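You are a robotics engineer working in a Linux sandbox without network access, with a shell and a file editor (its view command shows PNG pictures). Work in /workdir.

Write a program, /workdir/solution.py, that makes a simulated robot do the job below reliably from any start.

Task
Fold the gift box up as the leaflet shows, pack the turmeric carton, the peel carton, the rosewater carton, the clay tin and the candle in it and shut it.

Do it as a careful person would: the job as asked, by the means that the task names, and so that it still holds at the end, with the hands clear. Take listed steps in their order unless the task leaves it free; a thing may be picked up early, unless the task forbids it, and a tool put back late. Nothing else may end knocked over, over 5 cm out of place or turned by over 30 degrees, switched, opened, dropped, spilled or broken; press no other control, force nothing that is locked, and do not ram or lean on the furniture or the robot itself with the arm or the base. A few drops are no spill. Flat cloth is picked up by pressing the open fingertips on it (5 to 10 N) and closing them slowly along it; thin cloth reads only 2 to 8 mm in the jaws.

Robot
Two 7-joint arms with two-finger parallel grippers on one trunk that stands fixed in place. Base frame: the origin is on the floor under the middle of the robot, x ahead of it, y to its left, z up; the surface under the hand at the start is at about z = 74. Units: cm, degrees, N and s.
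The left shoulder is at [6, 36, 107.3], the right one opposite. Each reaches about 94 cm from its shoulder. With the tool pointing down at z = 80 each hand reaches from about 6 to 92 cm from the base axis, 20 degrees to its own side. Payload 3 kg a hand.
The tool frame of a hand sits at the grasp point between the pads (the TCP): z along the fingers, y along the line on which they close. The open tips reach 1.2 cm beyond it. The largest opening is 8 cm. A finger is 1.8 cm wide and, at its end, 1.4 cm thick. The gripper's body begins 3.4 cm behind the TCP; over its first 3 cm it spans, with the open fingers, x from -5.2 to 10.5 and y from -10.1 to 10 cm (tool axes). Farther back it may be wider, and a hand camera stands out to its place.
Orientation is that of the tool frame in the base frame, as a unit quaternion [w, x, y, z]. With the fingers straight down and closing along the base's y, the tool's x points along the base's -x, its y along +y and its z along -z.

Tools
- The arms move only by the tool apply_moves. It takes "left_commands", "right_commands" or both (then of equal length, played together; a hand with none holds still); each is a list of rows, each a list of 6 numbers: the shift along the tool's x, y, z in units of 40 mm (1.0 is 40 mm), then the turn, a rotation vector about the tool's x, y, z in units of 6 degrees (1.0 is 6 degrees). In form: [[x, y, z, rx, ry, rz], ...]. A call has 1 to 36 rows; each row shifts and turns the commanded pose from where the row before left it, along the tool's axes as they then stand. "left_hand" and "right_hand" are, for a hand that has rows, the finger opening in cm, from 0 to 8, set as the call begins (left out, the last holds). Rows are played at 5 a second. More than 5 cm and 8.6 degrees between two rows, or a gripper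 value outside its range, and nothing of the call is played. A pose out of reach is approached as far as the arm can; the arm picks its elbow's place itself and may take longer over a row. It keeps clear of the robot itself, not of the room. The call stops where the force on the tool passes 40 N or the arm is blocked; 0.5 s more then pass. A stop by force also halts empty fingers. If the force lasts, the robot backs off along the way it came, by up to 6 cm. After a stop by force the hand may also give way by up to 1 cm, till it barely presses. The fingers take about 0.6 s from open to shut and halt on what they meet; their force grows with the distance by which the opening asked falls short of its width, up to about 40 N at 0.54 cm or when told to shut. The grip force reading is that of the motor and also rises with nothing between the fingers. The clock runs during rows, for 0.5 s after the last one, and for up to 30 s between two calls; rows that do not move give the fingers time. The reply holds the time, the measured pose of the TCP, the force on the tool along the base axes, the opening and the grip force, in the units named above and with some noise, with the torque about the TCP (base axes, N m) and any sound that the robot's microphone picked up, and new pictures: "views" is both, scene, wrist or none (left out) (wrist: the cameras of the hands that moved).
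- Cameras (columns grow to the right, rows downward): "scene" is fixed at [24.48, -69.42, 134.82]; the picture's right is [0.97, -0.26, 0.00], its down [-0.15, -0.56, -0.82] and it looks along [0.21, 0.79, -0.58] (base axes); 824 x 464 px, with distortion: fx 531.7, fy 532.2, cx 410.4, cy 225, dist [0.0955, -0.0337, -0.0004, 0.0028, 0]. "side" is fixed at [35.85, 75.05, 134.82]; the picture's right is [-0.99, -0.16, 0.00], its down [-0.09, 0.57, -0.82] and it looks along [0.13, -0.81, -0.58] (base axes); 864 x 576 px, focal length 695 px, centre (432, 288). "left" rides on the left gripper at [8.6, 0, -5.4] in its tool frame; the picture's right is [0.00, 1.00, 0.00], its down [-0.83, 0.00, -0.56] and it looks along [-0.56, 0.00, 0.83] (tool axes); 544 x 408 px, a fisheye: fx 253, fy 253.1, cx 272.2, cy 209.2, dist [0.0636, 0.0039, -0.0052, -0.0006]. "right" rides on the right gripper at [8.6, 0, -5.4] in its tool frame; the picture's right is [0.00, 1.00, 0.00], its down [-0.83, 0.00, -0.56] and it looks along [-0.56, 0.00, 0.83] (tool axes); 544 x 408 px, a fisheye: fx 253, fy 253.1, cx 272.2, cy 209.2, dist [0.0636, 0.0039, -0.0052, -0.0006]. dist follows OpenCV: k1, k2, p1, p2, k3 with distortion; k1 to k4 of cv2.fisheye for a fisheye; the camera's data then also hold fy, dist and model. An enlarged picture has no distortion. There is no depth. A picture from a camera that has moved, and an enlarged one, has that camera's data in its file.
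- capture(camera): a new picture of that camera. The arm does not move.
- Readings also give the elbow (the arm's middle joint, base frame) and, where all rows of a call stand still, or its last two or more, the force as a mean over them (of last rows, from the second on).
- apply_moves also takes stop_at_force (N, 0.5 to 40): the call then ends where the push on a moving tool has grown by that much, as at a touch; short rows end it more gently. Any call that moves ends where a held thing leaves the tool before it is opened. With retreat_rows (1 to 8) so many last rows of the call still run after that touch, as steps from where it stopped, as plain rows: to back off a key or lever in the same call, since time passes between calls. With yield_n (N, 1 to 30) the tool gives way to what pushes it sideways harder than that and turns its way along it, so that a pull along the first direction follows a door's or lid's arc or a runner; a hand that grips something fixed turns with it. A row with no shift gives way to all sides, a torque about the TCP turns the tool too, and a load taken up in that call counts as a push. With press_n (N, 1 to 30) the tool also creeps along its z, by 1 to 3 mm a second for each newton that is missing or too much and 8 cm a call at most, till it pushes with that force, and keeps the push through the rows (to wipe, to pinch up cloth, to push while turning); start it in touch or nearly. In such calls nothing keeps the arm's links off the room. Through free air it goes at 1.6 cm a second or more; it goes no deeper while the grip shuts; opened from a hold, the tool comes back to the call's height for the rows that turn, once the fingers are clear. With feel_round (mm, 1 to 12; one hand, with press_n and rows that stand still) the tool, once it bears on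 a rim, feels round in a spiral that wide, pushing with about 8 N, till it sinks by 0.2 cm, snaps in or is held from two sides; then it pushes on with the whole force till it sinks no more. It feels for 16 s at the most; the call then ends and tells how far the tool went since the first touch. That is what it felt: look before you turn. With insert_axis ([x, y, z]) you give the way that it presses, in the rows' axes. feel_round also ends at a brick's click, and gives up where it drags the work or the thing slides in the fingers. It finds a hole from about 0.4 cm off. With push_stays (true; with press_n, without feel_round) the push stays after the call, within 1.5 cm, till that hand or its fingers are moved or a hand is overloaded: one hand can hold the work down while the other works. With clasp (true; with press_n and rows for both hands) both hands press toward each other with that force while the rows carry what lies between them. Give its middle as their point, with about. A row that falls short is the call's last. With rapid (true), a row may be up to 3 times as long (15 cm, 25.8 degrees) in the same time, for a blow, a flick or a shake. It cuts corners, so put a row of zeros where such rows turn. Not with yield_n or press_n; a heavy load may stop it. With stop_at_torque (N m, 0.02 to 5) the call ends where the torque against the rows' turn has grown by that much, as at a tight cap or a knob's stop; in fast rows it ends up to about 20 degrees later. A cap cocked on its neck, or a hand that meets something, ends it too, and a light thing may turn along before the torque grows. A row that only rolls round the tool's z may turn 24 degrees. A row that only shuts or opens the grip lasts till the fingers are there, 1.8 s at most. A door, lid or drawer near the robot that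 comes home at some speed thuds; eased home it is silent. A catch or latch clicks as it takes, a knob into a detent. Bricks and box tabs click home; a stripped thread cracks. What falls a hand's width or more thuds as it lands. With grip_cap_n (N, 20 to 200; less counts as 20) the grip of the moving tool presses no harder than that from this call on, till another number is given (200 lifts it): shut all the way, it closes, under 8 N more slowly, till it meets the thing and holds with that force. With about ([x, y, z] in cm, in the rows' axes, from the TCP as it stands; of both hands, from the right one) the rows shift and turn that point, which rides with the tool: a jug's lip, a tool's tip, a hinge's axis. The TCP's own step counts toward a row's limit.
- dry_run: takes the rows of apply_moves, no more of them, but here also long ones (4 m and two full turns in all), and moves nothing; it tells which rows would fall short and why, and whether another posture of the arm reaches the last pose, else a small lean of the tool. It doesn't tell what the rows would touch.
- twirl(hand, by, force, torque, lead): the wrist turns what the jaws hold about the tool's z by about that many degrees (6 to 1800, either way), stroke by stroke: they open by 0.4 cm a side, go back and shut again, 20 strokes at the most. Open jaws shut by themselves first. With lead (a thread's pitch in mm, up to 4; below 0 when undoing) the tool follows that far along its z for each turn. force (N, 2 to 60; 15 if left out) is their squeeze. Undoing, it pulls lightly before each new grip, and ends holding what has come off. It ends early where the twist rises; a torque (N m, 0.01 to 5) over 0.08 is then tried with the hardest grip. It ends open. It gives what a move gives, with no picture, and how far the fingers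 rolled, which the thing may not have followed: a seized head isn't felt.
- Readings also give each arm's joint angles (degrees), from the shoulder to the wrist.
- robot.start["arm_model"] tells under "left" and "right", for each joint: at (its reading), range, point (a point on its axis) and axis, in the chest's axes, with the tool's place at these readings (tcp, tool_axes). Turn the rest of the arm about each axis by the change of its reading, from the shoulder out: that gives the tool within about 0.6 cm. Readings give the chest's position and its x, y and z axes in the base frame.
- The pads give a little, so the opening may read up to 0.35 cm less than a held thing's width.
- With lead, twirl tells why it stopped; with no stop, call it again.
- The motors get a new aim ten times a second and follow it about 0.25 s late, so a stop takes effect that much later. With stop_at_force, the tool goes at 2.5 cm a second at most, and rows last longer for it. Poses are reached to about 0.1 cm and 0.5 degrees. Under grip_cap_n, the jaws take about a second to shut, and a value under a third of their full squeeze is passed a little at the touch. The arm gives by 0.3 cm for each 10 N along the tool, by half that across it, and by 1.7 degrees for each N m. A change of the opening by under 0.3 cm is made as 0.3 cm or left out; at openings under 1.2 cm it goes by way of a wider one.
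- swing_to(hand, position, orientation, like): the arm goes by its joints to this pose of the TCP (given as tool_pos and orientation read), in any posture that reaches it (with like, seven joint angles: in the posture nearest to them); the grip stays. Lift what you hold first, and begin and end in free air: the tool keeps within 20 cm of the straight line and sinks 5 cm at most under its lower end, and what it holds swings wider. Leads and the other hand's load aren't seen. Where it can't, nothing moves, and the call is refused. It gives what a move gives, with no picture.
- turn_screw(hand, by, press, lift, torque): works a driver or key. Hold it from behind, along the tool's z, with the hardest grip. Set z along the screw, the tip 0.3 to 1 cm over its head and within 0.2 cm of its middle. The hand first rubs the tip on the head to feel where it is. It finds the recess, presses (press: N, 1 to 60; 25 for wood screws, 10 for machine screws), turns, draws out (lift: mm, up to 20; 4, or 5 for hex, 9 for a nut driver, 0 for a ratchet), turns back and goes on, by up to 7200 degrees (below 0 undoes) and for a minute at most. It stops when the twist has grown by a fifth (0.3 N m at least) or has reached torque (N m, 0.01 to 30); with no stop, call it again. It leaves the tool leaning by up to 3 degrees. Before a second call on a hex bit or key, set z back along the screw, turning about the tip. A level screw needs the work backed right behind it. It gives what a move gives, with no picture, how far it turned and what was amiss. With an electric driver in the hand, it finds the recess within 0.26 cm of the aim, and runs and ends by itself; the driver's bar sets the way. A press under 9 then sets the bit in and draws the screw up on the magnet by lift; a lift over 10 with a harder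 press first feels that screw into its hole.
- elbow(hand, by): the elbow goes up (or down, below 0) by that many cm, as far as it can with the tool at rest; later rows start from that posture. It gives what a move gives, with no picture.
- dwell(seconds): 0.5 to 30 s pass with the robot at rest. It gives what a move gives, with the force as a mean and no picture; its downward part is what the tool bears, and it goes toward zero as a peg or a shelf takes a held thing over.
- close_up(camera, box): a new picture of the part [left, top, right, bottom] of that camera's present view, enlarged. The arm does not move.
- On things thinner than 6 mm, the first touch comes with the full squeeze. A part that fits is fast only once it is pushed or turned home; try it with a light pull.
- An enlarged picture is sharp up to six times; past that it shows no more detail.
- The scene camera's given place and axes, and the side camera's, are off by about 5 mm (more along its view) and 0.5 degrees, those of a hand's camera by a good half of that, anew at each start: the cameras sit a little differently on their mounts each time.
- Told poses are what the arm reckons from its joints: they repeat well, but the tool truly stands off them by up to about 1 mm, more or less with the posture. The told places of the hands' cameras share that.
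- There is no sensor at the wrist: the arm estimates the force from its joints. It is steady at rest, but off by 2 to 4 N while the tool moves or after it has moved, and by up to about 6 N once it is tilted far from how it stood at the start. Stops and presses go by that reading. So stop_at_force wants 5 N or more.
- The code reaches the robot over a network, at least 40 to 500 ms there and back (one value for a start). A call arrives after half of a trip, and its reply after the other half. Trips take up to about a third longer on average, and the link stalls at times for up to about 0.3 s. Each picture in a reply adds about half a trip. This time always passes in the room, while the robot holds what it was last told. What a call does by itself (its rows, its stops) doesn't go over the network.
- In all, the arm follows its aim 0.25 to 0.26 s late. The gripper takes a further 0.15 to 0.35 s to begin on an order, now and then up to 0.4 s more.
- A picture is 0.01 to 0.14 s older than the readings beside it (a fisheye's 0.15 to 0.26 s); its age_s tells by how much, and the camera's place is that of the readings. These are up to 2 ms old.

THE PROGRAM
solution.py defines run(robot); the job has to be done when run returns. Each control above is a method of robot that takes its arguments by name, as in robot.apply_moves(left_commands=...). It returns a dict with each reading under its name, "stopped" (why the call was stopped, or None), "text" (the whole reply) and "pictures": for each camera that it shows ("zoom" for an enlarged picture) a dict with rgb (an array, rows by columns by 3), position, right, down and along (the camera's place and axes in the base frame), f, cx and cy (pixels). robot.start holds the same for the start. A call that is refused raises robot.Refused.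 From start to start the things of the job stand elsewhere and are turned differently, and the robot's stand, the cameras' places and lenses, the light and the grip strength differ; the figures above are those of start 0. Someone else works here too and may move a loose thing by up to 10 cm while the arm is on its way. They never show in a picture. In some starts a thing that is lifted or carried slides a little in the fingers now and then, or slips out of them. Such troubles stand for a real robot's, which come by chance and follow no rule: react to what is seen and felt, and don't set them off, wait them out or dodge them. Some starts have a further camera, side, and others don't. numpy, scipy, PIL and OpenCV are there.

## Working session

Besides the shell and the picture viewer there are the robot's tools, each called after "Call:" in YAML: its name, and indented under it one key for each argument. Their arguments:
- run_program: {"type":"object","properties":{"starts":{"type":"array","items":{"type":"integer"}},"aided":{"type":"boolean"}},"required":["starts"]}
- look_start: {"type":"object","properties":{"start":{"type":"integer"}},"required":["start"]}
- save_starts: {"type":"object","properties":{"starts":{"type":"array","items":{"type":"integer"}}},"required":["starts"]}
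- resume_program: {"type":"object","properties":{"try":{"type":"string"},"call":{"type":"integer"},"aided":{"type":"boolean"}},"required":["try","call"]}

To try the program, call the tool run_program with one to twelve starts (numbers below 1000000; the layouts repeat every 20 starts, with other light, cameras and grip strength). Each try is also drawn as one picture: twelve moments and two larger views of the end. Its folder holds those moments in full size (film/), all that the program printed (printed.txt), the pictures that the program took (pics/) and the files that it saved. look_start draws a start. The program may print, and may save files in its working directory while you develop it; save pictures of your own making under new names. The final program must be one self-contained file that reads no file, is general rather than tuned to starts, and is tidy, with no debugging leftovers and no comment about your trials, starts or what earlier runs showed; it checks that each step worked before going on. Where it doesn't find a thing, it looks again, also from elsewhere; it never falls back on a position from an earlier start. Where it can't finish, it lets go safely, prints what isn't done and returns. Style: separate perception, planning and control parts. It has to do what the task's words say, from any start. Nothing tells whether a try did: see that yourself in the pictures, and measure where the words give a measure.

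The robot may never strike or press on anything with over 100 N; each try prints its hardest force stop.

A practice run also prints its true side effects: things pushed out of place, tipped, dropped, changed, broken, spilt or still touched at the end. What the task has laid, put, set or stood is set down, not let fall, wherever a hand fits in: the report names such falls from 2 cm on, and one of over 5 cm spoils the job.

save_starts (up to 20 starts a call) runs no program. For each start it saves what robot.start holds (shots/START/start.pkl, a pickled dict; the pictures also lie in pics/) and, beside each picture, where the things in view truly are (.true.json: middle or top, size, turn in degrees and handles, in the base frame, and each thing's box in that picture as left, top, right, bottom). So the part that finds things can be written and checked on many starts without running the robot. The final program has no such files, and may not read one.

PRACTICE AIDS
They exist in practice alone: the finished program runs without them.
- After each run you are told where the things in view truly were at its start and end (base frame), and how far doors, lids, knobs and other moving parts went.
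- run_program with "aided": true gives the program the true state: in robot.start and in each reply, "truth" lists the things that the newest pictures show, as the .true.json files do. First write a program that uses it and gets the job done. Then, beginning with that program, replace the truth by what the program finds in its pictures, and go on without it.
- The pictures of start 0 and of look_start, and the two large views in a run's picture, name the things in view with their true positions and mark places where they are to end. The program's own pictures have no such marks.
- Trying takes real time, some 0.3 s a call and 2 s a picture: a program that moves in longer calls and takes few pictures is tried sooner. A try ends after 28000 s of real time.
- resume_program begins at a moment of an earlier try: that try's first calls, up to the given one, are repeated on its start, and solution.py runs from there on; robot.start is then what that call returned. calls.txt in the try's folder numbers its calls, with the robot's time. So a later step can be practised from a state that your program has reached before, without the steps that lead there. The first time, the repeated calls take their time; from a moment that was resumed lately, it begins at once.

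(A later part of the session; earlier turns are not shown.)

Call:
run_program:
  starts: [0,1,4,5,6,7]
  aided: true

```text
start 0: the program ran to its end; ended at 971 s after 392 calls; force stops 2, the hardest at 40 N; side effects: none; picture: runs/062_start0/film.png
truly, at the start (base frame, cm): gift box middle [40.2, -0.8, 74.1], turned -72.0 degrees; turmeric carton middle [46.2, 22.1, 74.9], turned 153.0 degrees; gift box inside top [40.4, -0.7, 74.3], turned -72.0 degrees; peel carton middle [37.5, 28.2, 74.9], turned -155.0 degrees; rosewater carton middle [64.0, 24.2, 74.9], turned -172.0 degrees; clay tin middle [29.1, -24.7, 74.8], turned 159.0 degrees; candle middle [38.3, -23.6, 74.8], turned -138.0 degrees; gift box left lid wing middle [55.7, 14.3, 74.1], turned to 0.0 degrees (shut 90.0, open 0.0); gift box left back ear middle [46.2, 12.3, 74.1], turned to 0.0 degrees (shut 90.0, open 0.0); gift box right back ear middle [52.8, -7.8, 74.1], turned to 0.0 degrees (shut 90.0, open 0.0); gift box lid middle [58.4, 5.2, 74.1], turned to 0.0 degrees (shut 90.0, open 0.0); gift box right side middle [43.5, -10.8, 74.1], turned to -0.0 degrees (shut 90.0, open 0.0); gift box left side middle [36.9, 9.2, 74.1], turned to -0.0 degrees (shut 90.0, open 0.0); gift box lid flap middle [66.8, 7.9, 74.1], turned to 0.0 degrees (shut 90.0, open 0.0); gift box back wall middle [49.6, 2.3, 74.1], turned to -0.0 degrees (shut 90.0, open 0.0); gift box right lid wing middle [61.6, -3.8, 74.1], turned to 0.0 degrees (shut 90.0, open 0.0)
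truly, at the end (base frame, cm): gift box middle [45.0, 1.9, 74.1], turned -108.0 degrees; turmeric carton middle [43.5, 5.7, 75.2], turned 162.0 degrees; gift box inside top [45.2, 1.9, 74.3], turned -108.0 degrees; peel carton middle [49.2, 3.8, 75.2], turned 162.0 degrees; rosewater carton middle [44.7, -1.1, 75.2], turned 72.0 degrees; clay tin middle [41.0, 0.3, 75.1], turned 95.0 degrees; candle middle [48.2, -2.0, 75.1], turned 151.0 degrees; gift box left lid wing middle [47.6, 9.1, 77.5], turned to 93.9 degrees (shut 90.0, open 0.0); gift box left side middle [47.5, 9.7, 76.6], turned to 89.2 degrees (shut 90.0, open 0.0); gift box left front ear middle [39.8, 9.1, 76.6], turned to 89.6 degrees (shut 90.0, open 0.0); gift box right lid wing middle [43.0, -5.4, 77.5], turned to 92.5 degrees (shut 90.0, open 0.0); gift box right back ear middle [50.1, -5.4, 76.6], turned to 89.4 degrees (shut 90.0, open 0.0); gift box right side middle [42.5, -5.9, 76.6], turned to 89.0 degrees (shut 90.0, open 0.0); gift box wall top middle [38.2, 4.1, 79.0], turned to 83.9 degrees (shut 90.0, open 0.0); gift box lid middle [45.7, 1.7, 79.3], turned to 90.1 degrees (shut 90.0, open 0.0); gift box left back ear middle [53.4, 5.0, 76.6], turned to 89.4 degrees (shut 90.0, open 0.0)
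truly, parts that move: gift box left lid wing turns from 90 (shut) to 0 (open) degrees: 0 at the start, 0 to 160.8 on the way, 93.9 at the end; gift box left back ear turns from 90 (shut) to 0 (open) degrees: 0 at the start, -32.4 to 147.3 on the way, 89.4 at the end; gift box right back ear turns from 90 (shut) to 0 (open) degrees: 0 at the start, -33.2 to 147.8 on the way, 89.4 at the end; gift box lid turns from 90 (shut) to 0 (open) degrees: 0 at the start, -0.2 to 90.2 on the way, 90.1 at the end; gift box right side turns from 90 (shut) to 0 (open) degrees: -0 at the start, -0 to 148 on the way, 89 at the end; gift box left side turns from 90 (shut) to 0 (open) degrees: -0 at the start, -0 to 147.8 on the way, 89.2 at the end; gift box lid flap turns from 90 (shut) to 0 (open) degrees: 0 at the start, 0 to 104.8 on the way, 88.9 at the end; gift box back wall turns from 90 (shut) to 0 (open) degrees: -0 at the start, -0.4 to 38.8 on the way, 37.8 at the end
  [30] let go: a move was cut short (stopped in row 5 (right hand): the force on the tool passed its limit at 40 N (the readings are from after the stop); the commanded pose is now the measured one)
The box is folded, packed and shut.
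calls 392 time 971.2

start 1: the program ran to its end; ended at 891 s after 381 calls; force stops 0; side effects: none; picture: runs/062_start1/film.png
truly, at the start (base frame, cm): gift box middle [37.3, 1.0, 74.1], turned -106.0 degrees; turmeric carton middle [46.4, 21.2, 74.9], turned 1.0 degrees; gift box inside top [37.4, 0.9, 74.3], turned -106.0 degrees; peel carton middle [33.0, 26.4, 74.9], turned 62.0 degrees; rosewater carton middle [49.2, 30.7, 74.9], turned 16.0 degrees; clay tin middle [38.4, -21.9, 74.8], turned -73.0 degrees; candle middle [55.4, -25.6, 74.8], turned -81.0 degrees; gift box right lid wing middle [53.3, -13.6, 74.1], turned to 0.0 degrees (shut 90.0, open 0.0); gift box left back ear middle [49.6, 8.4, 74.1], turned to 0.0 degrees (shut 90.0, open 0.0); gift box left side middle [40.2, 11.1, 74.1], turned to -0.0 degrees (shut 90.0, open 0.0); gift box lid flap middle [64.1, -6.8, 74.1], turned to 0.0 degrees (shut 90.0, open 0.0); gift box right back ear middle [43.7, -11.9, 74.1], turned to 0.0 degrees (shut 90.0, open 0.0); gift box lid middle [55.6, -4.3, 74.1], turned to 0.0 degrees (shut 90.0, open 0.0); gift box left front ear middle [30.6, 13.9, 74.1], turned to -0.0 degrees (shut 90.0, open 0.0); gift box left lid wing middle [58.6, 4.7, 74.1], turned to 0.0 degrees (shut 90.0, open 0.0); gift box back wall middle [46.7, -1.7, 74.1], turned to -0.0 degrees (shut 90.0, open 0.0)
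truly, at the end (base frame, cm): gift box middle [45.0, 2.0, 74.1], turned -108.0 degrees; turmeric carton middle [43.4, 5.6, 75.2], turned -18.0 degrees; gift box inside top [45.2, 2.0, 74.3], turned -108.0 degrees; peel carton middle [49.3, 3.7, 75.2], turned 162.0 degrees; rosewater carton middle [44.8, -1.1, 75.2], turned -108.0 degrees; clay tin middle [41.1, 0.1, 75.1], turned -141.0 degrees; candle middle [48.5, -2.1, 75.1], turned -163.0 degrees; gift box left lid wing middle [47.7, 9.1, 77.4], turned to 93.4 degrees (shut 90.0, open 0.0); gift box left side middle [47.5, 9.8, 76.6], turned to 89.0 degrees (shut 90.0, open 0.0); gift box left front ear middle [39.9, 9.2, 76.6], turned to 89.6 degrees (shut 90.0, open 0.0); gift box right lid wing middle [43.0, -5.4, 77.4], turned to 92.3 degrees (shut 90.0, open 0.0); gift box right back ear middle [50.1, -5.4, 76.6], turned to 89.4 degrees (shut 90.0, open 0.0); gift box right side middle [42.5, -5.8, 76.6], turned to 89.0 degrees (shut 90.0, open 0.0); gift box wall top middle [38.3, 4.2, 79.0], turned to 84.4 degrees (shut 90.0, open 0.0); gift box lid middle [45.7, 1.8, 79.2], turned to 90.5 degrees (shut 90.0, open 0.0); gift box left back ear middle [53.5, 5.1, 76.6], turned to 89.4 degrees (shut 90.0, open 0.0)
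truly, parts that move: gift box right lid wing turns from 90 (shut) to 0 (open) degrees: 0 at the start, 0 to 159 on the way, 92.3 at the end; gift box left back ear turns from 90 (shut) to 0 (open) degrees: 0 at the start, -39.3 to 145.7 on the way, 89.4 at the end; gift box left side turns from 90 (shut) to 0 (open) degrees: -0 at the start, -0 to 149.4 on the way, 89 at the end; gift box lid flap turns from 90 (shut) to 0 (open) degrees: 0 at the start, 0 to 104.5 on the way, 88.7 at the end; gift box right back ear turns from 90 (shut) to 0 (open) degrees: 0 at the start, -31.4 to 148.8 on the way, 89.4 at the end; gift box lid turns from 90 (shut) to 0 (open) degrees: 0 at the start, -0.2 to 90.5 on the way, 90.5 at the end; gift box left front ear turns from 90 (shut) to 0 (open) degrees: -0 at the start, -39.3 to 148 on the way, 89.6 at the end; gift box left lid wing turns from 90 (shut) to 0 (open) degrees: 0 at the start, 0 to 160.3 on the way, 93.4 at the end
  [282] let go: a move was cut short (stopped in row 6 (left hand): the held thing left the tool; the commanded pose is now the measured one)
The box is folded, packed and shut.
calls 381 time 891.0

start 4: the program ran to its end; ended at 835 s after 376 calls; force stops 0; side effects: none; picture: runs/062_start4/film.png
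truly, at the start (base frame, cm): gift box middle [41.0, -0.3, 74.1], turned -103.0 degrees; turmeric carton middle [55.4, 15.5, 74.9], turned -69.0 degrees; gift box inside top [41.1, -0.3, 74.3], turned -103.0 degrees; peel carton middle [49.4, 26.0, 74.9], turned 19.0 degrees; rosewater carton middle [41.0, 19.1, 74.9], turned 56.0 degrees; clay tin middle [56.5, -21.1, 74.8], turned -142.0 degrees; candle middle [32.1, -18.3, 74.8], turned 134.0 degrees; gift box right lid wing middle [57.8, -13.8, 74.1], turned to 0.0 degrees (shut 90.0, open 0.0); gift box right back ear middle [48.2, -12.7, 74.1], turned to 0.0 degrees (shut 90.0, open 0.0); gift box left side middle [43.2, 10.0, 74.1], turned to -0.0 degrees (shut 90.0, open 0.0); gift box lid middle [59.6, -4.4, 74.1], turned to 0.0 degrees (shut 90.0, open 0.0); gift box left front ear middle [33.5, 12.2, 74.1], turned to -0.0 degrees (shut 90.0, open 0.0); gift box lid flap middle [68.3, -6.4, 74.1], turned to 0.0 degrees (shut 90.0, open 0.0); gift box left back ear middle [52.8, 7.9, 74.1], turned to 0.0 degrees (shut 90.0, open 0.0); gift box back wall middle [50.5, -2.4, 74.1], turned to -0.0 degrees (shut 90.0, open 0.0); gift box right side middle [38.7, -10.6, 74.1], turned to -0.0 degrees (shut 90.0, open 0.0)
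truly, at the end (base frame, cm): gift box middle [45.0, 2.0, 74.1], turned -108.0 degrees; turmeric carton middle [43.4, 5.6, 75.2], turned -17.0 degrees; gift box inside top [45.2, 2.0, 74.3], turned -108.0 degrees; peel carton middle [49.1, 3.9, 75.2], turned -18.0 degrees; rosewater carton middle [44.6, -1.0, 75.2], turned 72.0 degrees; candle middle [48.3, -2.1, 75.1], turned 73.0 degrees; gift box left lid wing middle [47.7, 9.2, 77.4], turned to 92.1 degrees (shut 90.0, open 0.0); gift box left side middle [47.5, 9.8, 76.6], turned to 89.2 degrees (shut 90.0, open 0.0); gift box left front ear middle [39.9, 9.2, 76.6], turned to 89.6 degrees (shut 90.0, open 0.0); gift box right lid wing middle [43.1, -5.3, 77.4], turned to 93.4 degrees (shut 90.0, open 0.0); gift box right back ear middle [50.1, -5.3, 76.6], turned to 89.4 degrees (shut 90.0, open 0.0); gift box right side middle [42.5, -5.8, 76.6], turned to 89.0 degrees (shut 90.0, open 0.0); gift box wall top middle [38.3, 4.2, 79.0], turned to 85.9 degrees (shut 90.0, open 0.0); gift box lid middle [45.7, 1.8, 79.2], turned to 90.9 degrees (shut 90.0, open 0.0); gift box left back ear middle [53.5, 5.1, 76.6], turned to 89.4 degrees (shut 90.0, open 0.0); gift box lid flap middle [39.1, 4.0, 77.4], turned to 88.4 degrees (shut 90.0, open 0.0)
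truly, parts that move: gift box right lid wing turns from 90 (shut) to 0 (open) degrees: 0 at the start, 0 to 161.5 on the way, 93.4 at the end; gift box right back ear turns from 90 (shut) to 0 (open) degrees: 0 at the start, -39.9 to 148.5 on the way, 89.4 at the end; gift box left side turns from 90 (shut) to 0 (open) degrees: -0 at the start, -0 to 150.2 on the way, 89.2 at the end; gift box lid turns from 90 (shut) to 0 (open) degrees: 0 at the start, -0.1 to 90.9 on the way, 90.9 at the end; gift box left front ear turns from 90 (shut) to 0 (open) degrees: -0 at the start, -42.7 to 149.4 on the way, 89.6 at the end; gift box lid flap turns from 90 (shut) to 0 (open) degrees: 0 at the start, 0 to 104.9 on the way, 88.4 at the end; gift box left back ear turns from 90 (shut) to 0 (open) degrees: 0 at the start, -42.6 to 148.1 on the way, 89.4 at the end; gift box back wall turns from 90 (shut) to 0 (open) degrees: -0 at the start, -0.6 to 38.7 on the way, 37.7 at the end
The box is folded, packed and shut.
calls 376 time 835.0

start 5: the program ran to its end; ended at 938 s after 410 calls; force stops 0; side effects: none; picture: runs/062_start5/film.png
truly, at the start (base frame, cm): gift box middle [45.4, -1.7, 74.1], turned -82.0 degrees; turmeric carton middle [50.8, 23.8, 74.9], turned 115.0 degrees; gift box inside top [45.5, -1.7, 74.3], turned -82.0 degrees; peel carton middle [34.7, 24.2, 74.9], turned 78.0 degrees; rosewater carton middle [29.8, 16.3, 74.9], turned 2.0 degrees; clay tin middle [49.5, -20.5, 74.8], turned 38.0 degrees; candle middle [61.8, -22.3, 74.8], turned -109.0 degrees; gift box right back ear middle [56.4, -10.9, 74.1], turned to 0.0 degrees (shut 90.0, open 0.0); gift box right side middle [46.8, -12.2, 74.1], turned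 to -0.0 degrees (shut 90.0, open 0.0); gift box left back ear middle [53.6, 10.0, 74.1], turned to 0.0 degrees (shut 90.0, open 0.0); gift box right lid wing middle [65.9, -8.6, 74.1], turned to 0.0 degrees (shut 90.0, open 0.0); gift box left lid wing middle [63.4, 10.3, 74.1], turned to 0.0 degrees (shut 90.0, open 0.0); gift box left side middle [44.0, 8.7, 74.1], turned to -0.0 degrees (shut 90.0, open 0.0); dish lid middle [52.5, 48.5, 75.4], turned -90.0 degrees; gift box back wall middle [55.1, -0.4, 74.1], turned to -0.0 degrees (shut 90.0, open 0.0); gift box right front ear middle [36.9, -13.5, 74.1], turned to -0.0 degrees (shut 90.0, open 0.0)
truly, at the end (base frame, cm): gift box middle [45.0, 2.0, 74.1], turned -108.0 degrees; turmeric carton middle [43.6, 5.7, 75.2], turned 162.0 degrees; gift box inside top [45.2, 1.9, 74.3], turned -108.0 degrees; peel carton middle [49.4, 4.0, 75.2], turned 162.0 degrees; rosewater carton middle [44.7, -1.0, 75.2], turned -108.0 degrees; clay tin middle [41.0, 0.4, 75.1], turned -29.0 degrees; candle middle [48.3, -2.1, 75.1], turned -171.0 degrees; gift box left lid wing middle [47.7, 9.1, 77.3], turned to 92.4 degrees (shut 90.0, open 0.0); gift box left side middle [47.5, 9.8, 76.6], turned to 89.0 degrees (shut 90.0, open 0.0); gift box left front ear middle [39.9, 9.1, 76.6], turned to 89.6 degrees (shut 90.0, open 0.0); gift box right lid wing middle [43.1, -5.4, 77.3], turned to 93.0 degrees (shut 90.0, open 0.0); gift box right back ear middle [50.1, -5.4, 76.6], turned to 89.4 degrees (shut 90.0, open 0.0); gift box right side middle [42.5, -5.8, 76.6], turned to 89.4 degrees (shut 90.0, open 0.0); gift box wall top middle [38.2, 4.1, 79.0], turned to 85.0 degrees (shut 90.0, open 0.0); gift box left back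 ear middle [53.4, 5.0, 76.6], turned to 89.4 degrees (shut 90.0, open 0.0); gift box lid middle [45.7, 1.8, 79.2], turned to 91.1 degrees (shut 90.0, open 0.0)
truly, parts that move: gift box right back ear turns from 90 (shut) to 0 (open) degrees: 0 at the start, -40.2 to 147 on the way, 89.4 at the end; gift box right side turns from 90 (shut) to 0 (open) degrees: -0 at the start, -0 to 149.6 on the way, 89.4 at the end; gift box left back ear turns from 90 (shut) to 0 (open) degrees: 0 at the start, -32.1 to 147.9 on the way, 89.4 at the end; gift box right lid wing turns from 90 (shut) to 0 (open) degrees: 0 at the start, 0 to 159.9 on the way, 93 at the end; gift box left lid wing turns from 90 (shut) to 0 (open) degrees: 0 at the start, 0 to 158.6 on the way, 92.4 at the end; gift box left side turns from 90 (shut) to 0 (open) degrees: -0 at the start, -0 to 147.7 on the way, 89 at the end; gift box back wall turns from 90 (shut) to 0 (open) degrees: -0 at the start, -0.1 to 38.2 on the way, 37.6 at the end; gift box right front ear turns from 90 (shut) to 0 (open) degrees: -0 at the start, -40.2 to 149 on the way, 89.6 at the end
The box is folded, packed and shut.
calls 410 time 937.6

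start 6: the program ran to its end; ended at 719 s after 271 calls; force stops 0; side effects: none; picture: runs/062_start6/film.png
truly, at the start (base frame, cm): gift box middle [43.6, -4.9, 74.1], turned -110.0 degrees; turmeric carton middle [28.7, 16.6, 74.9], turned -65.0 degrees; gift box inside top [43.7, -5.0, 74.3], turned -110.0 degrees; peel carton middle [63.9, 6.2, 74.9], turned 140.0 degrees; rosewater carton middle [41.1, 25.8, 74.9], turned -5.0 degrees; clay tin middle [50.6, -28.1, 74.8], turned -95.0 degrees; candle middle [51.9, -37.3, 74.8], turned 170.0 degrees; gift box right lid wing middle [58.5, -20.5, 74.1], turned to 0.0 degrees (shut 90.0, open 0.0); gift box right back ear middle [49.1, -18.2, 74.1], turned to 0.0 degrees (shut 90.0, open 0.0); gift box lid flap middle [69.8, -14.6, 74.1], turned to 0.0 degrees (shut 90.0, open 0.0); gift box lid middle [61.5, -11.5, 74.1], turned to 0.0 degrees (shut 90.0, open 0.0); gift box left side middle [47.2, 5.0, 74.1], turned to -0.0 degrees (shut 90.0, open 0.0); dish lid middle [52.5, 48.5, 75.4], turned -90.0 degrees; gift box left back ear middle [56.4, 1.6, 74.1], turned to 0.0 degrees (shut 90.0, open 0.0); loofah pad middle [42.5, 45.5, 74.5], turned -90.0 degrees; gift box right side middle [39.9, -14.8, 74.1], turned to -0.0 degrees (shut 90.0, open 0.0)
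truly, at the end (base frame, cm): gift box middle [35.2, -1.8, 74.2], turned -95.0 degrees; turmeric carton middle [50.0, 18.9, 74.9], turned -64.0 degrees; gift box inside top [35.4, -1.8, 74.3], turned -95.0 degrees; peel carton middle [64.1, 18.9, 74.9], turned 140.0 degrees; rosewater carton middle [41.1, 25.8, 74.9], turned -5.0 degrees; clay tin middle [50.6, -28.1, 74.8], turned -95.0 degrees; candle middle [51.9, -37.3, 74.8], turned 170.0 degrees; gift box left side middle [35.9, 6.4, 76.6], turned to 88.7 degrees (shut 90.0, open 0.0); gift box left back ear middle [42.9, 3.1, 76.6], turned to 85.3 degrees (shut 90.0, open 0.0); gift box right back ear middle [42.0, -7.9, 76.6], turned to 85.7 degrees (shut 90.0, open 0.0); gift box right side middle [34.6, -10.0, 76.6], turned to 88.0 degrees (shut 90.0, open 0.0); gift box right lid wing middle [54.0, -10.9, 76.0], turned to 94.4 degrees (shut 90.0, open 0.0); gift box left lid wing middle [55.2, 4.2, 76.0], turned to 93.9 degrees (shut 90.0, open 0.0); gift box left front ear middle [28.4, 4.0, 76.6], turned to 86.9 degrees (shut 90.0, open 0.0); gift box back wall middle [45.0, -2.6, 74.2], turned to -0.0 degrees (shut 90.0, open 0.0); gift box inner wall middle [27.4, -1.2, 79.0], turned to 63.0 degrees (shut 90.0, open 0.0)
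truly, parts that move: gift box right lid wing turns from 90 (shut) to 0 (open) degrees: 0 at the start, 0 to 159.4 on the way, 94.4 at the end; gift box right back ear turns from 90 (shut) to 0 (open) degrees: 0 at the start, -37.7 to 147.8 on the way, 85.7 at the end; gift box lid flap turns from 90 (shut) to 0 (open) degrees: 0 at the start, 0 to 0.1 on the way, 0.1 at the end; gift box lid turns from 90 (shut) to 0 (open) degrees: 0 at the start, -0.2 to 0.1 on the way, 0 at the end; gift box left side turns from 90 (shut) to 0 (open) degrees: -0 at the start, -0 to 150.3 on the way, 88.7 at the end; gift box left back ear turns from 90 (shut) to 0 (open) degrees: 0 at the start, -43 to 147.6 on the way, 85.3 at the end; gift box right side turns from 90 (shut) to 0 (open) degrees: -0 at the start, -0 to 149 on the way, 88 at the end; gift box left front ear turns from 90 (shut) to 0 (open) degrees: -0 at the start, -43.1 to 149.9 on the way, 86.9 at the end
  [244] let go: the box has been moved
  [252] let go: the box has been moved
  [260] let go: the box has been moved
  [267] let go: the box has been moved
  [271] let go: folding the back wall and the flap: the box has been moved
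Stopped: folding the back wall and the flap: the box has been moved. Not done: fold the back wall and the flap; set the box ready for packing; pack the turmeric carton; pack the peel carton; pack the rosewater carton; pack the clay tin; pack the candle; check the packed box; shut the lid; take the hands away
calls 271 time None

start 7: the program ran to its end; ended at 889 s after 381 calls; force stops 0; side effects: none; picture: runs/062_start7/film.png
truly, at the start (base frame, cm): gift box middle [43.2, -10.7, 74.1], turned -95.0 degrees; turmeric carton middle [45.3, 9.9, 74.9], turned 49.0 degrees; gift box inside top [43.4, -10.8, 74.3], turned -95.0 degrees; peel carton middle [42.9, 22.0, 74.9], turned 134.0 degrees; rosewater carton middle [31.1, 10.3, 74.9], turned -106.0 degrees; clay tin middle [50.4, -39.5, 74.8], turned 16.0 degrees; candle middle [39.8, -39.1, 74.8], turned -106.0 degrees; gift box left back ear middle [53.8, -1.0, 74.1], turned to 0.0 degrees (shut 90.0, open 0.0); gift box left lid wing middle [63.4, -2.9, 74.1], turned to 0.0 degrees (shut 90.0, open 0.0); gift box left side middle [44.1, -0.2, 74.1], turned to -0.0 degrees (shut 90.0, open 0.0); gift box right back ear middle [52.1, -22.1, 74.1], turned to 0.0 degrees (shut 90.0, open 0.0); gift box right side middle [42.4, -21.3, 74.1], turned to -0.0 degrees (shut 90.0, open 0.0); gift box right lid wing middle [61.8, -21.8, 74.1], turned to 0.0 degrees (shut 90.0, open 0.0); gift box back wall middle [53.0, -11.6, 74.1], turned to -0.0 degrees (shut 90.0, open 0.0); gift box lid middle [62.3, -12.3, 74.1], turned to 0.0 degrees (shut 90.0, open 0.0); gift box left front ear middle [34.1, 0.6, 74.1], turned to -0.0 degrees (shut 90.0, open 0.0)
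truly, at the end (base frame, cm): gift box middle [45.1, 2.0, 74.1], turned -108.0 degrees; turmeric carton middle [43.4, 5.7, 75.2], turned 162.0 degrees; gift box inside top [45.2, 2.0, 74.3], turned -108.0 degrees; peel carton middle [49.3, 3.9, 75.2], turned 162.0 degrees; rosewater carton middle [44.7, -1.0, 75.2], turned 73.0 degrees; clay tin middle [41.1, 0.3, 75.1], turned -51.0 degrees; candle middle [48.2, -2.0, 75.1], turned -167.0 degrees; gift box left lid wing middle [47.7, 9.2, 77.5], turned to 92.2 degrees (shut 90.0, open 0.0); gift box left side middle [47.6, 9.8, 76.6], turned to 89.2 degrees (shut 90.0, open 0.0); gift box left front ear middle [39.9, 9.2, 76.6], turned to 89.6 degrees (shut 90.0, open 0.0); loofah pad middle [42.5, 40.5, 74.5], turned -90.0 degrees; gift box right lid wing middle [43.1, -5.3, 77.5], turned to 93.4 degrees (shut 90.0, open 0.0); dish lid middle [52.5, 43.5, 75.4], turned -90.0 degrees; gift box right back ear middle [50.2, -5.4, 76.6], turned to 89.4 degrees (shut 90.0, open 0.0); gift box right side middle [42.6, -5.8, 76.6], turned to 89.0 degrees (shut 90.0, open 0.0); gift box wall top middle [38.3, 4.2, 79.0], turned to 83.7 degrees (shut 90.0, open 0.0)
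truly, parts that move: gift box left back ear turns from 90 (shut) to 0 (open) degrees: 0 at the start, -38.5 to 147 on the way, 89.4 at the end; gift box left lid wing turns from 90 (shut) to 0 (open) degrees: 0 at the start, 0 to 158 on the way, 92.2 at the end; gift box left side turns from 90 (shut) to 0 (open) degrees: -0 at the start, -0 to 149.2 on the way, 89.2 at the end; gift box right back ear turns from 90 (shut) to 0 (open) degrees: 0 at the start, -41.2 to 147.7 on the way, 89.4 at the end; gift box right side turns from 90 (shut) to 0 (open) degrees: -0 at the start, -0 to 149.9 on the way, 89 at the end; gift box right lid wing turns from 90 (shut) to 0 (open) degrees: 0 at the start, 0 to 160.5 on the way, 93.4 at the end; gift box back wall turns from 90 (shut) to 0 (open) degrees: -0 at the start, -0.1 to 38.4 on the way, 38 at the end; gift box lid turns from 90 (shut) to 0 (open) degrees: 0 at the start, -0.2 to 90.2 on the way, 90.2 at the end
  [15] let go: the turmeric carton has been moved
The box is folded, packed and shut.
calls 381 time 889.2
```

```bash
cd /workdir; grep -nE "^==|SEE|LETGO|FAILED|NOTICED|heard|STAYED" runs/062_start6/log.txt | sed -n 1,200p | cut -c1-220 | tail -50
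```

```text
1:== 0 find the blank and the things (after call 0)
6:   SEE 1.8s box(43.6 -5.0 -20.1) err(0.04 -0.08)-0.1 misfit 0.0000
12:== 1 lay the blank ready (after call 12)
41:   STAYED True 0.0s misfit 0.0068
47:   SEE 0.1s box(39.5 -0.9 -4.2) err(0.01 -0.18)-0.2 misfit 0.0000
48:== 2 fold the sides up (after call 48)
51:   STAYED True 0.0s misfit 0.0033
69:   SEE 0.1s box(39.6 -0.9 -4.5) err(0.06 -0.04)0.5 misfit 0.0000 ls=91/88 lfe=-21/-21 lbe=-21/-21
72:   STAYED True 0.0s misfit 0.0169
92:   SEE 0.1s box(39.6 -0.9 -4.3) err(-0.03 -0.00)-0.3 misfit 0.0000 ls=91/88 lfe=-21/-21 lbe=-21/-21 rs=90/87 rfe=-19/-18 rbe=-18/-18
93:== 3 fold the ears in (after call 94)
96:   STAYED True 0.0s misfit 0.0006
115:   SEE 0.1s box(39.7 -0.9 -4.4) err(-0.03 -0.07)0.6 misfit 0.0000 ls=90/87 lfe=87/87 lbe=88/86 rs=90/87 rfe=-18/-18 rbe=-18/-18
118:   STAYED True 0.0s misfit 0.0000
137:   SEE 0.1s box(39.7 -0.9 -4.3) err(0.01 -0.10)0.7 misfit 0.0000 ls=89/87 lfe=87/87 lbe=88/86 rs=86/84 rfe=88/87 rbe=88/86
138:== 4 roll and lock the front wall (after call 140)
141:   STAYED True 0.0s misfit 0.0005
154:   SEE 0.1s box(40.0 -1.1 -3.5) err(0.06 -0.11)0.5 misfit 0.0000 fw=39/39 iw=3/1 ls=91/89 lfe=86/87 lbe=89/86 rs=85/84 rfe=88/87 rbe=88/86
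157:   STAYED True 0.0s misfit 0.0000
181:   SEE 0.1s box(39.8 -1.4 -3.2) err(0.04 -0.11)-0.2 misfit 0.0000 fw=90/90 wt=63/70 iw=98/108 ls=93/89 lfe=86/90 lbe=88/85 rs=91/89 rfe=88/90 rbe=87/86
182:== 5 draw the box nearer (after call 185)
185:   STAYED True 0.0s misfit 0.0000
191:   SEE 0.6s box(35.0 -1.9 -4.3) err(0.01 -0.10)0.7 misfit 0.0560 fw=91/52 wt=63/55 iw=98/63 ls=91/89 lfe=86/87 lbe=88/85 rs=90/88 rfe=88/87 rbe=87/86
192:== 6 fold the wings (after call 195)
195:   STAYED True 0.0s misfit 0.0011
214:   SEE 2.4s box(35.1 -1.8 -4.8) err(-0.00 -0.11)0.2 misfit 0.0511 fw=91/52 wt=64/55 iw=98/63 ls=91/89 lfe=86/87 lbe=88/85 lw=97/94 rs=90/88 rfe=88/87 rbe=87/86
217:   STAYED True 0.0s misfit 0.0049
235:   SEE 2.3s box(35.2 -1.9 -4.3) err(0.01 -0.10)0.7 misfit 0.0524 fw=90/52 wt=64/55 iw=98/63 ls=92/89 lfe=86/87 lbe=88/85 lw=98/94 rs=90/88 rfe=88/87 rbe=88/86 rw=97/94
236:== 7 fold the back wall and the flap (after call 240)
240:   STAYED False 0.0s misfit 0.2600
241:   LETGO Failed('the box has been moved')
244:   SEE 2.1s box(35.1 -1.9 -4.3) err(-0.05 -0.11)0.7 misfit 0.0591 fw=91/52 wt=64/55 iw=98/63 ls=92/89 lfe=86/87 lbe=89/85 lw=100/94 rs=90/88 rfe=88/87 rbe=86/86 rw=100/94
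248:   STAYED False 0.0s misfit 0.2628
249:   LETGO Failed('the box has been moved')
252:   SEE 2.1s box(35.1 -1.8 -4.4) err(-0.07 -0.04)0.6 misfit 0.0586 fw=91/52 wt=64/55 iw=98/63 ls=91/89 lfe=86/87 lbe=89/85 lw=100/94 rs=90/88 rfe=88/87 rbe=85/86 rw=101/94
256:   STAYED False 0.0s misfit 0.2701
257:   LETGO Failed('the box has been moved')
260:   SEE 1.9s box(34.1 -1.8 -4.4) err(-1.09 -0.05)0.6 misfit 0.0334 fw=89/52 wt=64/55 iw=98/63 bw=2/-0 lid=-2/0 f=20/0 ls=91/89 lfe=86/87 lbe=89/85 lw=100/94 rs=90/88 rfe=88/87 rbe=85/86 rw=101/94
263:   STAYED False 0.0s misfit 0.1716
264:   LETGO Failed('the box has been moved')
267:   SEE 1.8s box(35.1 -1.9 -4.4) err(-0.08 -0.08)0.6 misfit 0.0541 fw=88/52 wt=64/55 iw=98/63 bw=6/-0 lid=-12/0 f=31/0 ls=91/89 lfe=86/87 lbe=88/85 lw=97/94 rs=90/88 rfe=88/87 rbe=85/86 rw=98/94
268:   LETGO Failed('folding the back wall and the flap: the box has been moved')
```

View /workdir/runs/062_start6/film.png

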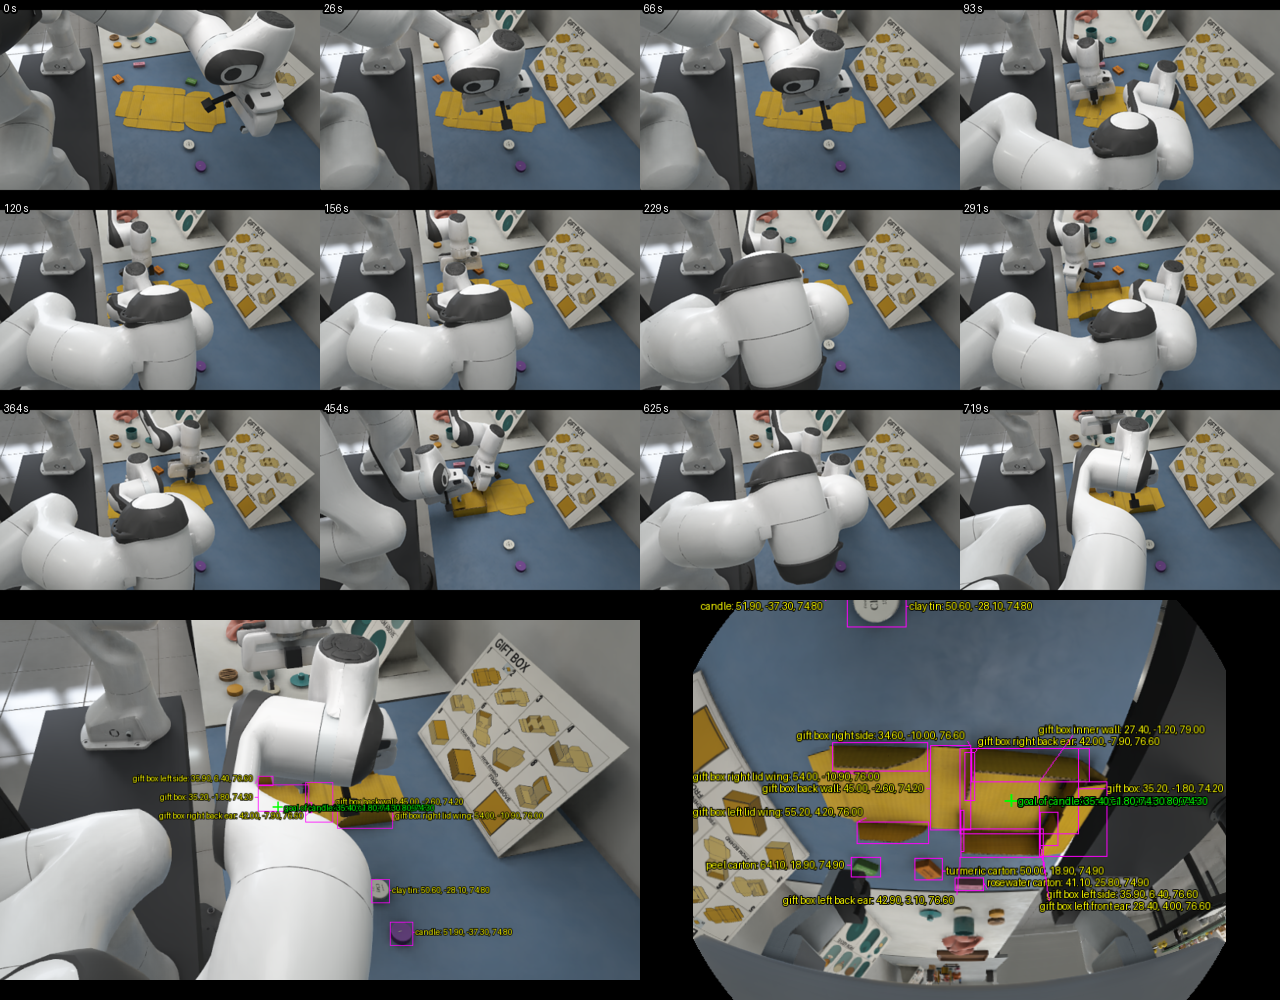

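```bash
cd /workdir && ./lg 062_start6 156 196 | cut -c1-250
```

```text
[158 428s] swivel:1037 R t(.86 -15.60 21.83) e(-.03 .03 0) F(1 2 -1) o7.97 |
[159 432s] take_left_side:1383 L t(4.34 8.00 6.92) e(.05 .01 -.03) F(-2 0 1) o4.0 |
   STAYED True .0s misfit 000
[161 435s] take_left_side:1385 L t(4.34 8.03 2.53) e(.05 -.02 -.02) F(0 2 3) o4.0 |
[162 437s] take_left_side:1386 L t(4.32 8.12 2.55) e(.03 0 0) F(-1 1 2) o1.21 |
[163 439s] take_left_side:1387 L t(4.36 8.14 2.54) e(.03 0 -.01) F(-1 1 2) o0.29 | box(40.0 -1.1 74.2)y-3t0
[164 441s] take_left_side:1389 L t(4.37 8.11 2.54) e(.04 -.02 .49) F(-3 3 15) o0.29 |
[165 445s] roll_front_wall:1418 R t(-20.19 -3.74 4.69) e(-.05 -.01 -.05) F(0 0 -1) o4.18 |
[166 450s] roll_front_wall:1419 R t(-10.80 -3.75 8.27) e(-.02 -.03 -.05) F(-0 1 -0) o4.16 | box(40.1 -1.3 74.2)y-3t0 lfe=89 rfe=89 fw=87 wt=4 iw=4
[167 454s] roll_front_wall:1420 R t(-6.75 -3.73 4.76) e(.07 .04 .14) F(-0 3 3) o4.19 | rs=87 rfe=97 fw=90 wt=76 iw=12
[168 456s] roll_front_wall:1421 R t(-6.78 -3.73 4.04) e(.04 .04 .18) F(1 2 4) o4.21 | rs=90 rfe=95 wt=91
[169 458s] roll_front_wall:1422 R t(-6.21 -3.81 4.13) e(.03 .05 .12) F(1 3 3) o3.04 | lfe=90 rfe=90 fw=89 wt=94 iw=10
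[170 460s] release:1450 L t(6.29 8.17 7.71) e(.10 -.01 0) F(-1 1 -0) o2.79 | ls=90 wt=95 iw=9
[171 464s] clear_hand:1185 L t(2.35 28.25 21.79) e(.03 0 -.03) F(-0 0 -0) o2.79 | lfe=90 wt=97 iw=8
[172 468s] roll_front_wall:1425 R t(-6.17 -3.71 2.12) e(.06 .06 .07) F(-1 0 4) o2.99 | wt=98 iw=47
[173 470s] lock_front_wall:1432 R t(-6.32 -3.65 1.93) e(.02 .01 .98) F(1 1 0) o2.84 | wt=96 iw=53 stopped in row 7 (right hand): the held thing left the tool
[174 471s] lock_front_wall:1432 L t(2.12 28.31 21.82) e(-.01 0 0) F(-1 1 -1) o2.79 R t(-6.15 -3.77 1.02) e(-.08 .09 .07) F(-1 1 2) o2.84 | box(39.9 -1.3 74.1)y-4t0 iw=58
[175 474s] lock_front_wall:1433 R t(-7.13 -3.72 1.10) e(-.09 .03 -.10) F(2 1 -1) o0.92 | box(39.9 -1.3 74.2)y-3t0 rs=89 fw=90 wt=72 iw=109
[176 476s] release:1450 R t(-7.11 -3.72 6.51) e(-.10 0 -.09) F(0 1 -1) o3.42 | wt=70
[177 478s] lock_front_wall:1441 R t(-6.94 -3.76 5.35) e(-.05 -.02 -.10) F(1 1 -1) o0.0 |
[178 480s] lock_front_wall:1442 R t(-6.96 -3.75 5.25) e(-.08 -.01 .55) F(-3 -3 22) o0.0 |
[179 483s] lock_front_wall:1441 R t(-6.92 -3.80 5.33) e(-.03 -.06 -.12) F(1 1 -1) o0.0 |
[180 485s] lock_front_wall:1442 R t(-6.90 -3.70 5.24) e(-.01 .04 .79) F(-2 -7 31) o0.0 | iw=108
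[181 487s] lock_front_wall:1445 R t(-6.98 -3.75 7.07) e(-.09 -.01 -.08) F(-1 1 -0) o0.0 |
[182 490s] look_at_box:1087 L t(-.73 15.94 21.85) e(-.06 .01 .02) F(-0 1 2) o7.99 R t(.98 -15.53 21.67) e(.01 0 -.16) F(1 2 -2) o7.99 |
[183 492s] look_at_box:1087 R t(.98 -15.52 21.89) e(.01 .01 .06) F(1 1 -2) o7.99 |
   SEE .1s box(39.8 -1.4 -3.2) err(.04 -.11)-.2 misfit 000 fw=90/90 wt=63/70 iw=98/108 ls=93/89 lfe=86/90 lbe=88/85 rs=91/89 rfe=88/90 rbe=87/86
== 5 draw the box nearer (after call 185)
[186 495s] swivel:1037 R t(.96 -15.56 21.83) e(-.01 -.03 0) F(-0 0 -1) o7.99 |
[187 499s] take_front_wall:1465 R t(-7.07 -1.07 6.95) e(-.01 .01 -.05) F(-1 2 -1) o4.0 |
   STAYED True .0s misfit 000
[189 501s] take_front_wall:1467 R t(-7.10 -1.04 2.69) e(-.03 .04 -.01) F(0 2 -1) o4.0 |
[190 504s] take_front_wall:1468 R t(-7.20 -1.06 2.69) e(-.03 .03 -.01) F(0 1 -1) o0.92 | iw=111
[191 506s] move_tray:1487 R t(-7.16 -1.11 2.70) e(.03 0 0) F(0 1 -2) o0.92 | box(35.1 -.9 74.2)y-6t0
[192 509s] release:1450 R t(-7.21 -1.80 7.88) e(-.04 -.03 -.05) F(-0 2 -1) o3.42 | box(35.0 -1.8 74.2)y-5t0 ls=89 rs=88 lfe=87 rfe=87 fw=52 wt=55 iw=63
[193 513s] look_at_box:1087 L t(7.49 16.32 21.81) e(-.07 -.02 -.02) F(-0 0 1) o7.99 R t(10.26 -15.07 21.83) e(-.05 -.02 0) F(-0 2 -2) o7.99 |
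   SEE .6s box(35.0 -1.9 -4.3) err(.01 -.10)0.7 misfit .0560 fw=91/52 wt=63/55 iw=98/63 ls=91/89 lfe=86/87 lbe=88/85 rs=90/88 rfe=88/87 rbe=87/86
== 6 fold the wings (after call 195)
[196 516s] swivel:1037 L t(7.59 16.29 21.82) e(.03 -.05 -.01) F(-1 0 0) o7.99 |
```

```bash
cd /workdir && for r in 0 1 4 5 7; do echo "--- $r"; grep -E "lock_front_wall|release.*lock" runs/062_start$r/log.txt | cut -c1-230; done
```

```text
--- 0
[159 419s] lock_front_wall:1432<roll_front_wall R t(-6.14 -3.81 1.07) e(-0.06 0.10 0.12) F(-3 -0 7) o2.7 | box(40.7 -1.9 74.1)y-6t0 iw=59 stops so far: 1, the hardest at 40 N
[160 422s] lock_front_wall:1433<roll_front_wall R t(-7.09 -3.68 1.11) e(-0.03 0.01 -0.09) F(-1 2 -1) o0.91 | box(40.7 -2.0 74.2)y-5t0 rs=88 ls=88 fw=90 wt=73 iw=108 stops so far: 1, the hardest at 40 N
[161 424s] release:1450<lock_front_wall R t(-7.04 -3.65 6.60) e(-0.02 0.02 -0.01) F(0 2 -1) o3.42 | wt=78 iw=101 stops so far: 1, the hardest at 40 N
[162 426s] lock_front_wall:1441<roll_front_wall R t(-6.92 -3.67 5.38) e(-0.01 0.02 -0.07) F(-0 2 1) o0.0 | stops so far: 1, the hardest at 40 N
[163 428s] lock_front_wall:1442<roll_front_wall R t(-6.82 -3.68 5.16) e(0.09 0.01 0.46) F(-1 -4 17) o0.0 | rfe=91 lfe=91 wt=84 iw=95 heard: click, click stops so far: 1, the hardest at 40 N
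[164 429s] lock_front_wall:1445<roll_front_wall R t(-6.91 -3.67 7.03) e(-0.00 0.02 -0.12) F(-0 -0 0) o0.0 | rfe=90 lfe=90 stops so far: 1, the hardest at 40 N
--- 1
[149 373s] lock_front_wall:1432<roll_front_wall R t(-6.09 -3.77 2.11) e(0.06 0.04 1.16) F(0 1 1) o2.77 | iw=49 stopped in row 4 (right hand): the held thing left the tool; the commanded pose is now the measured one
[150 374s] lock_front_wall:1432<roll_front_wall L t(-0.18 29.56 21.83) e(0.01 0.02 0.01) F(-3 -1 -0) o2.77 R t(-6.17 -3.78 1.15) e(-0.02 0.02 0.20) F(0 1 5) o2.74 | iw=57
[151 377s] lock_front_wall:1433<roll_front_wall R t(-7.08 -3.74 1.22) e(-0.02 -0.03 0.02) F(-0 1 0) o0.91 | ls=89 rs=89 wt=75 iw=105
[152 380s] release:1450<lock_front_wall R t(-7.03 -3.76 6.63) e(-0.05 -0.03 -0.09) F(1 2 -2) o3.42 | wt=79 iw=100
[153 381s] lock_front_wall:1441<roll_front_wall R t(-6.90 -3.72 5.44) e(0.01 -0.02 -0.01) F(0 1 1) o0.0 |
[154 383s] lock_front_wall:1442<roll_front_wall R t(-6.89 -3.72 5.15) e(0.01 -0.02 0.45) F(-1 -3 17) o0.0 | wt=85 iw=94 heard: click, click
[155 384s] lock_front_wall:1445<roll_front_wall R t(-6.89 -3.72 7.06) e(0.02 -0.02 -0.09) F(0 1 0) o0.0 |
--- 4
[184 419s] lock_front_wall:1432<roll_front_wall R t(-6.22 -3.85 1.49) e(0.09 -0.07 0.54) F(-0 -0 1) o2.79 | iw=55 stopped in row 6 (right hand): the held thing left the tool; the commanded pose is now the measured one
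[185 420s] lock_front_wall:1432<roll_front_wall L t(1.56 28.96 21.85) e(-0.02 -0.01 0.03) F(-1 0 0) o2.79 R t(-6.25 -3.78 1.11) e(-0.06 0.10 0.16) F(-2 -1 5) o2.79 | box(40.4 -2.0 74.1)y-4t0 iw=58
[186 422s] lock_front_wall:1433<roll_front_wall R t(-6.59 -3.88 1.27) e(-0.08 0.06 0.07) F(-2 -1 4) o1.98 | box(39.9 -2.0 74.2)y-5t1 fw=89 wt=83 iw=81
[187 425s] lock_front_wall:1432<roll_front_wall R t(-6.21 -3.79 0.84) e(-0.08 0.08 0.04) F(1 0 3) o2.79 | box(40.4 -2.1 74.2)y-5t0 wt=88 iw=68
[188 428s] lock_front_wall:1433<roll_front_wall R t(-7.09 -3.74 1.06) e(-0.06 0.04 0.01) F(-0 -0 1) o0.93 | box(40.4 -2.2 74.4)y-5t0 ls=89 rs=88 wt=74 iw=106
[189 430s] release:1450<lock_front_wall R t(-7.10 -3.80 6.53) e(-0.08 0.05 -0.03) F(-1 1 0) o3.44 | box(40.3 -2.1 74.2)y-5t0 wt=78 iw=101
[190 432s] lock_front_wall:1441<roll_front_wall R t(-6.94 -3.91 5.38) e(-0.06 -0.03 -0.07) F(0 -0 1) o0.0 |
[191 433s] lock_front_wall:1442<roll_front_wall R t(-6.85 -3.83 5.09) e(0.02 0.04 0.39) F(-2 -4 18) o0.0 | fw=90 wt=86 iw=94 heard: click, click
[192 435s] lock_front_wall:1445<roll_front_wall R t(-6.85 -3.83 7.02) e(-0.07 0.04 -0.13) F(-1 -1 1) o0.0 |
--- 5
[187 441s] lock_front_wall:1432<roll_front_wall R t(-6.15 -3.72 1.07) e(-0.08 0.04 0.12) F(-4 0 6) o2.86 | box(39.4 -2.0 74.1)y-5t0 iw=56
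[188 443s] lock_front_wall:1433<roll_front_wall R t(-7.07 -3.79 1.10) e(-0.06 -0.01 -0.10) F(-2 -0 -0) o0.92 | box(39.5 -2.1 74.2)y-6t0 ls=88 wt=74 iw=107
[189 446s] release:1450<lock_front_wall R t(-7.06 -3.91 6.56) e(-0.09 -0.04 -0.04) F(-2 2 -1) o3.43 | wt=79 fw=90 iw=100
[190 447s] lock_front_wall:1441<roll_front_wall R t(-6.91 -3.87 5.39) e(-0.06 0.01 -0.06) F(-1 -1 -1) o0.0 |
[191 449s] lock_front_wall:1442<roll_front_wall R t(-6.85 -3.86 5.14) e(-0.00 0.01 0.44) F(-2 -4 15) o0.0 | wt=86 fw=90 iw=94 heard: click, click
[192 450s] lock_front_wall:1445<roll_front_wall R t(-7.02 -3.86 7.04) e(-0.07 0.01 -0.11) F(-1 -1 -1) o0.0 | fw=89
--- 7
[190 452s] lock_front_wall:1432<roll_front_wall R t(-6.20 -3.74 1.05) e(-0.05 0.02 0.10) F(-3 -3 4) o2.74 | box(40.6 -2.3 74.1)y-5t0 iw=58
[191 455s] lock_front_wall:1433<roll_front_wall R t(-7.11 -3.79 1.15) e(0.04 -0.02 -0.05) F(-0 -2 -0) o0.91 | ls=88 rs=88 wt=74 iw=107
[192 457s] release:1450<lock_front_wall R t(-7.01 -3.78 6.64) e(0.00 -0.02 -0.01) F(-0 -1 -0) o3.42 | wt=78 iw=101
[193 459s] lock_front_wall:1441<roll_front_wall R t(-6.98 -3.76 5.48) e(0.02 -0.00 0.03) F(-1 -1 -0) o0.0 |
[194 460s] lock_front_wall:1442<roll_front_wall R t(-6.88 -3.76 5.15) e(0.12 -0.00 0.45) F(-1 -3 15) o0.0 | lfe=91 fw=90 wt=84 iw=95 heard: click, click
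[195 462s] lock_front_wall:1445<roll_front_wall R t(-7.08 -3.76 7.12) e(-0.08 -0.01 -0.03) F(-0 -1 -1) o0.0 | lfe=90 fw=89
```

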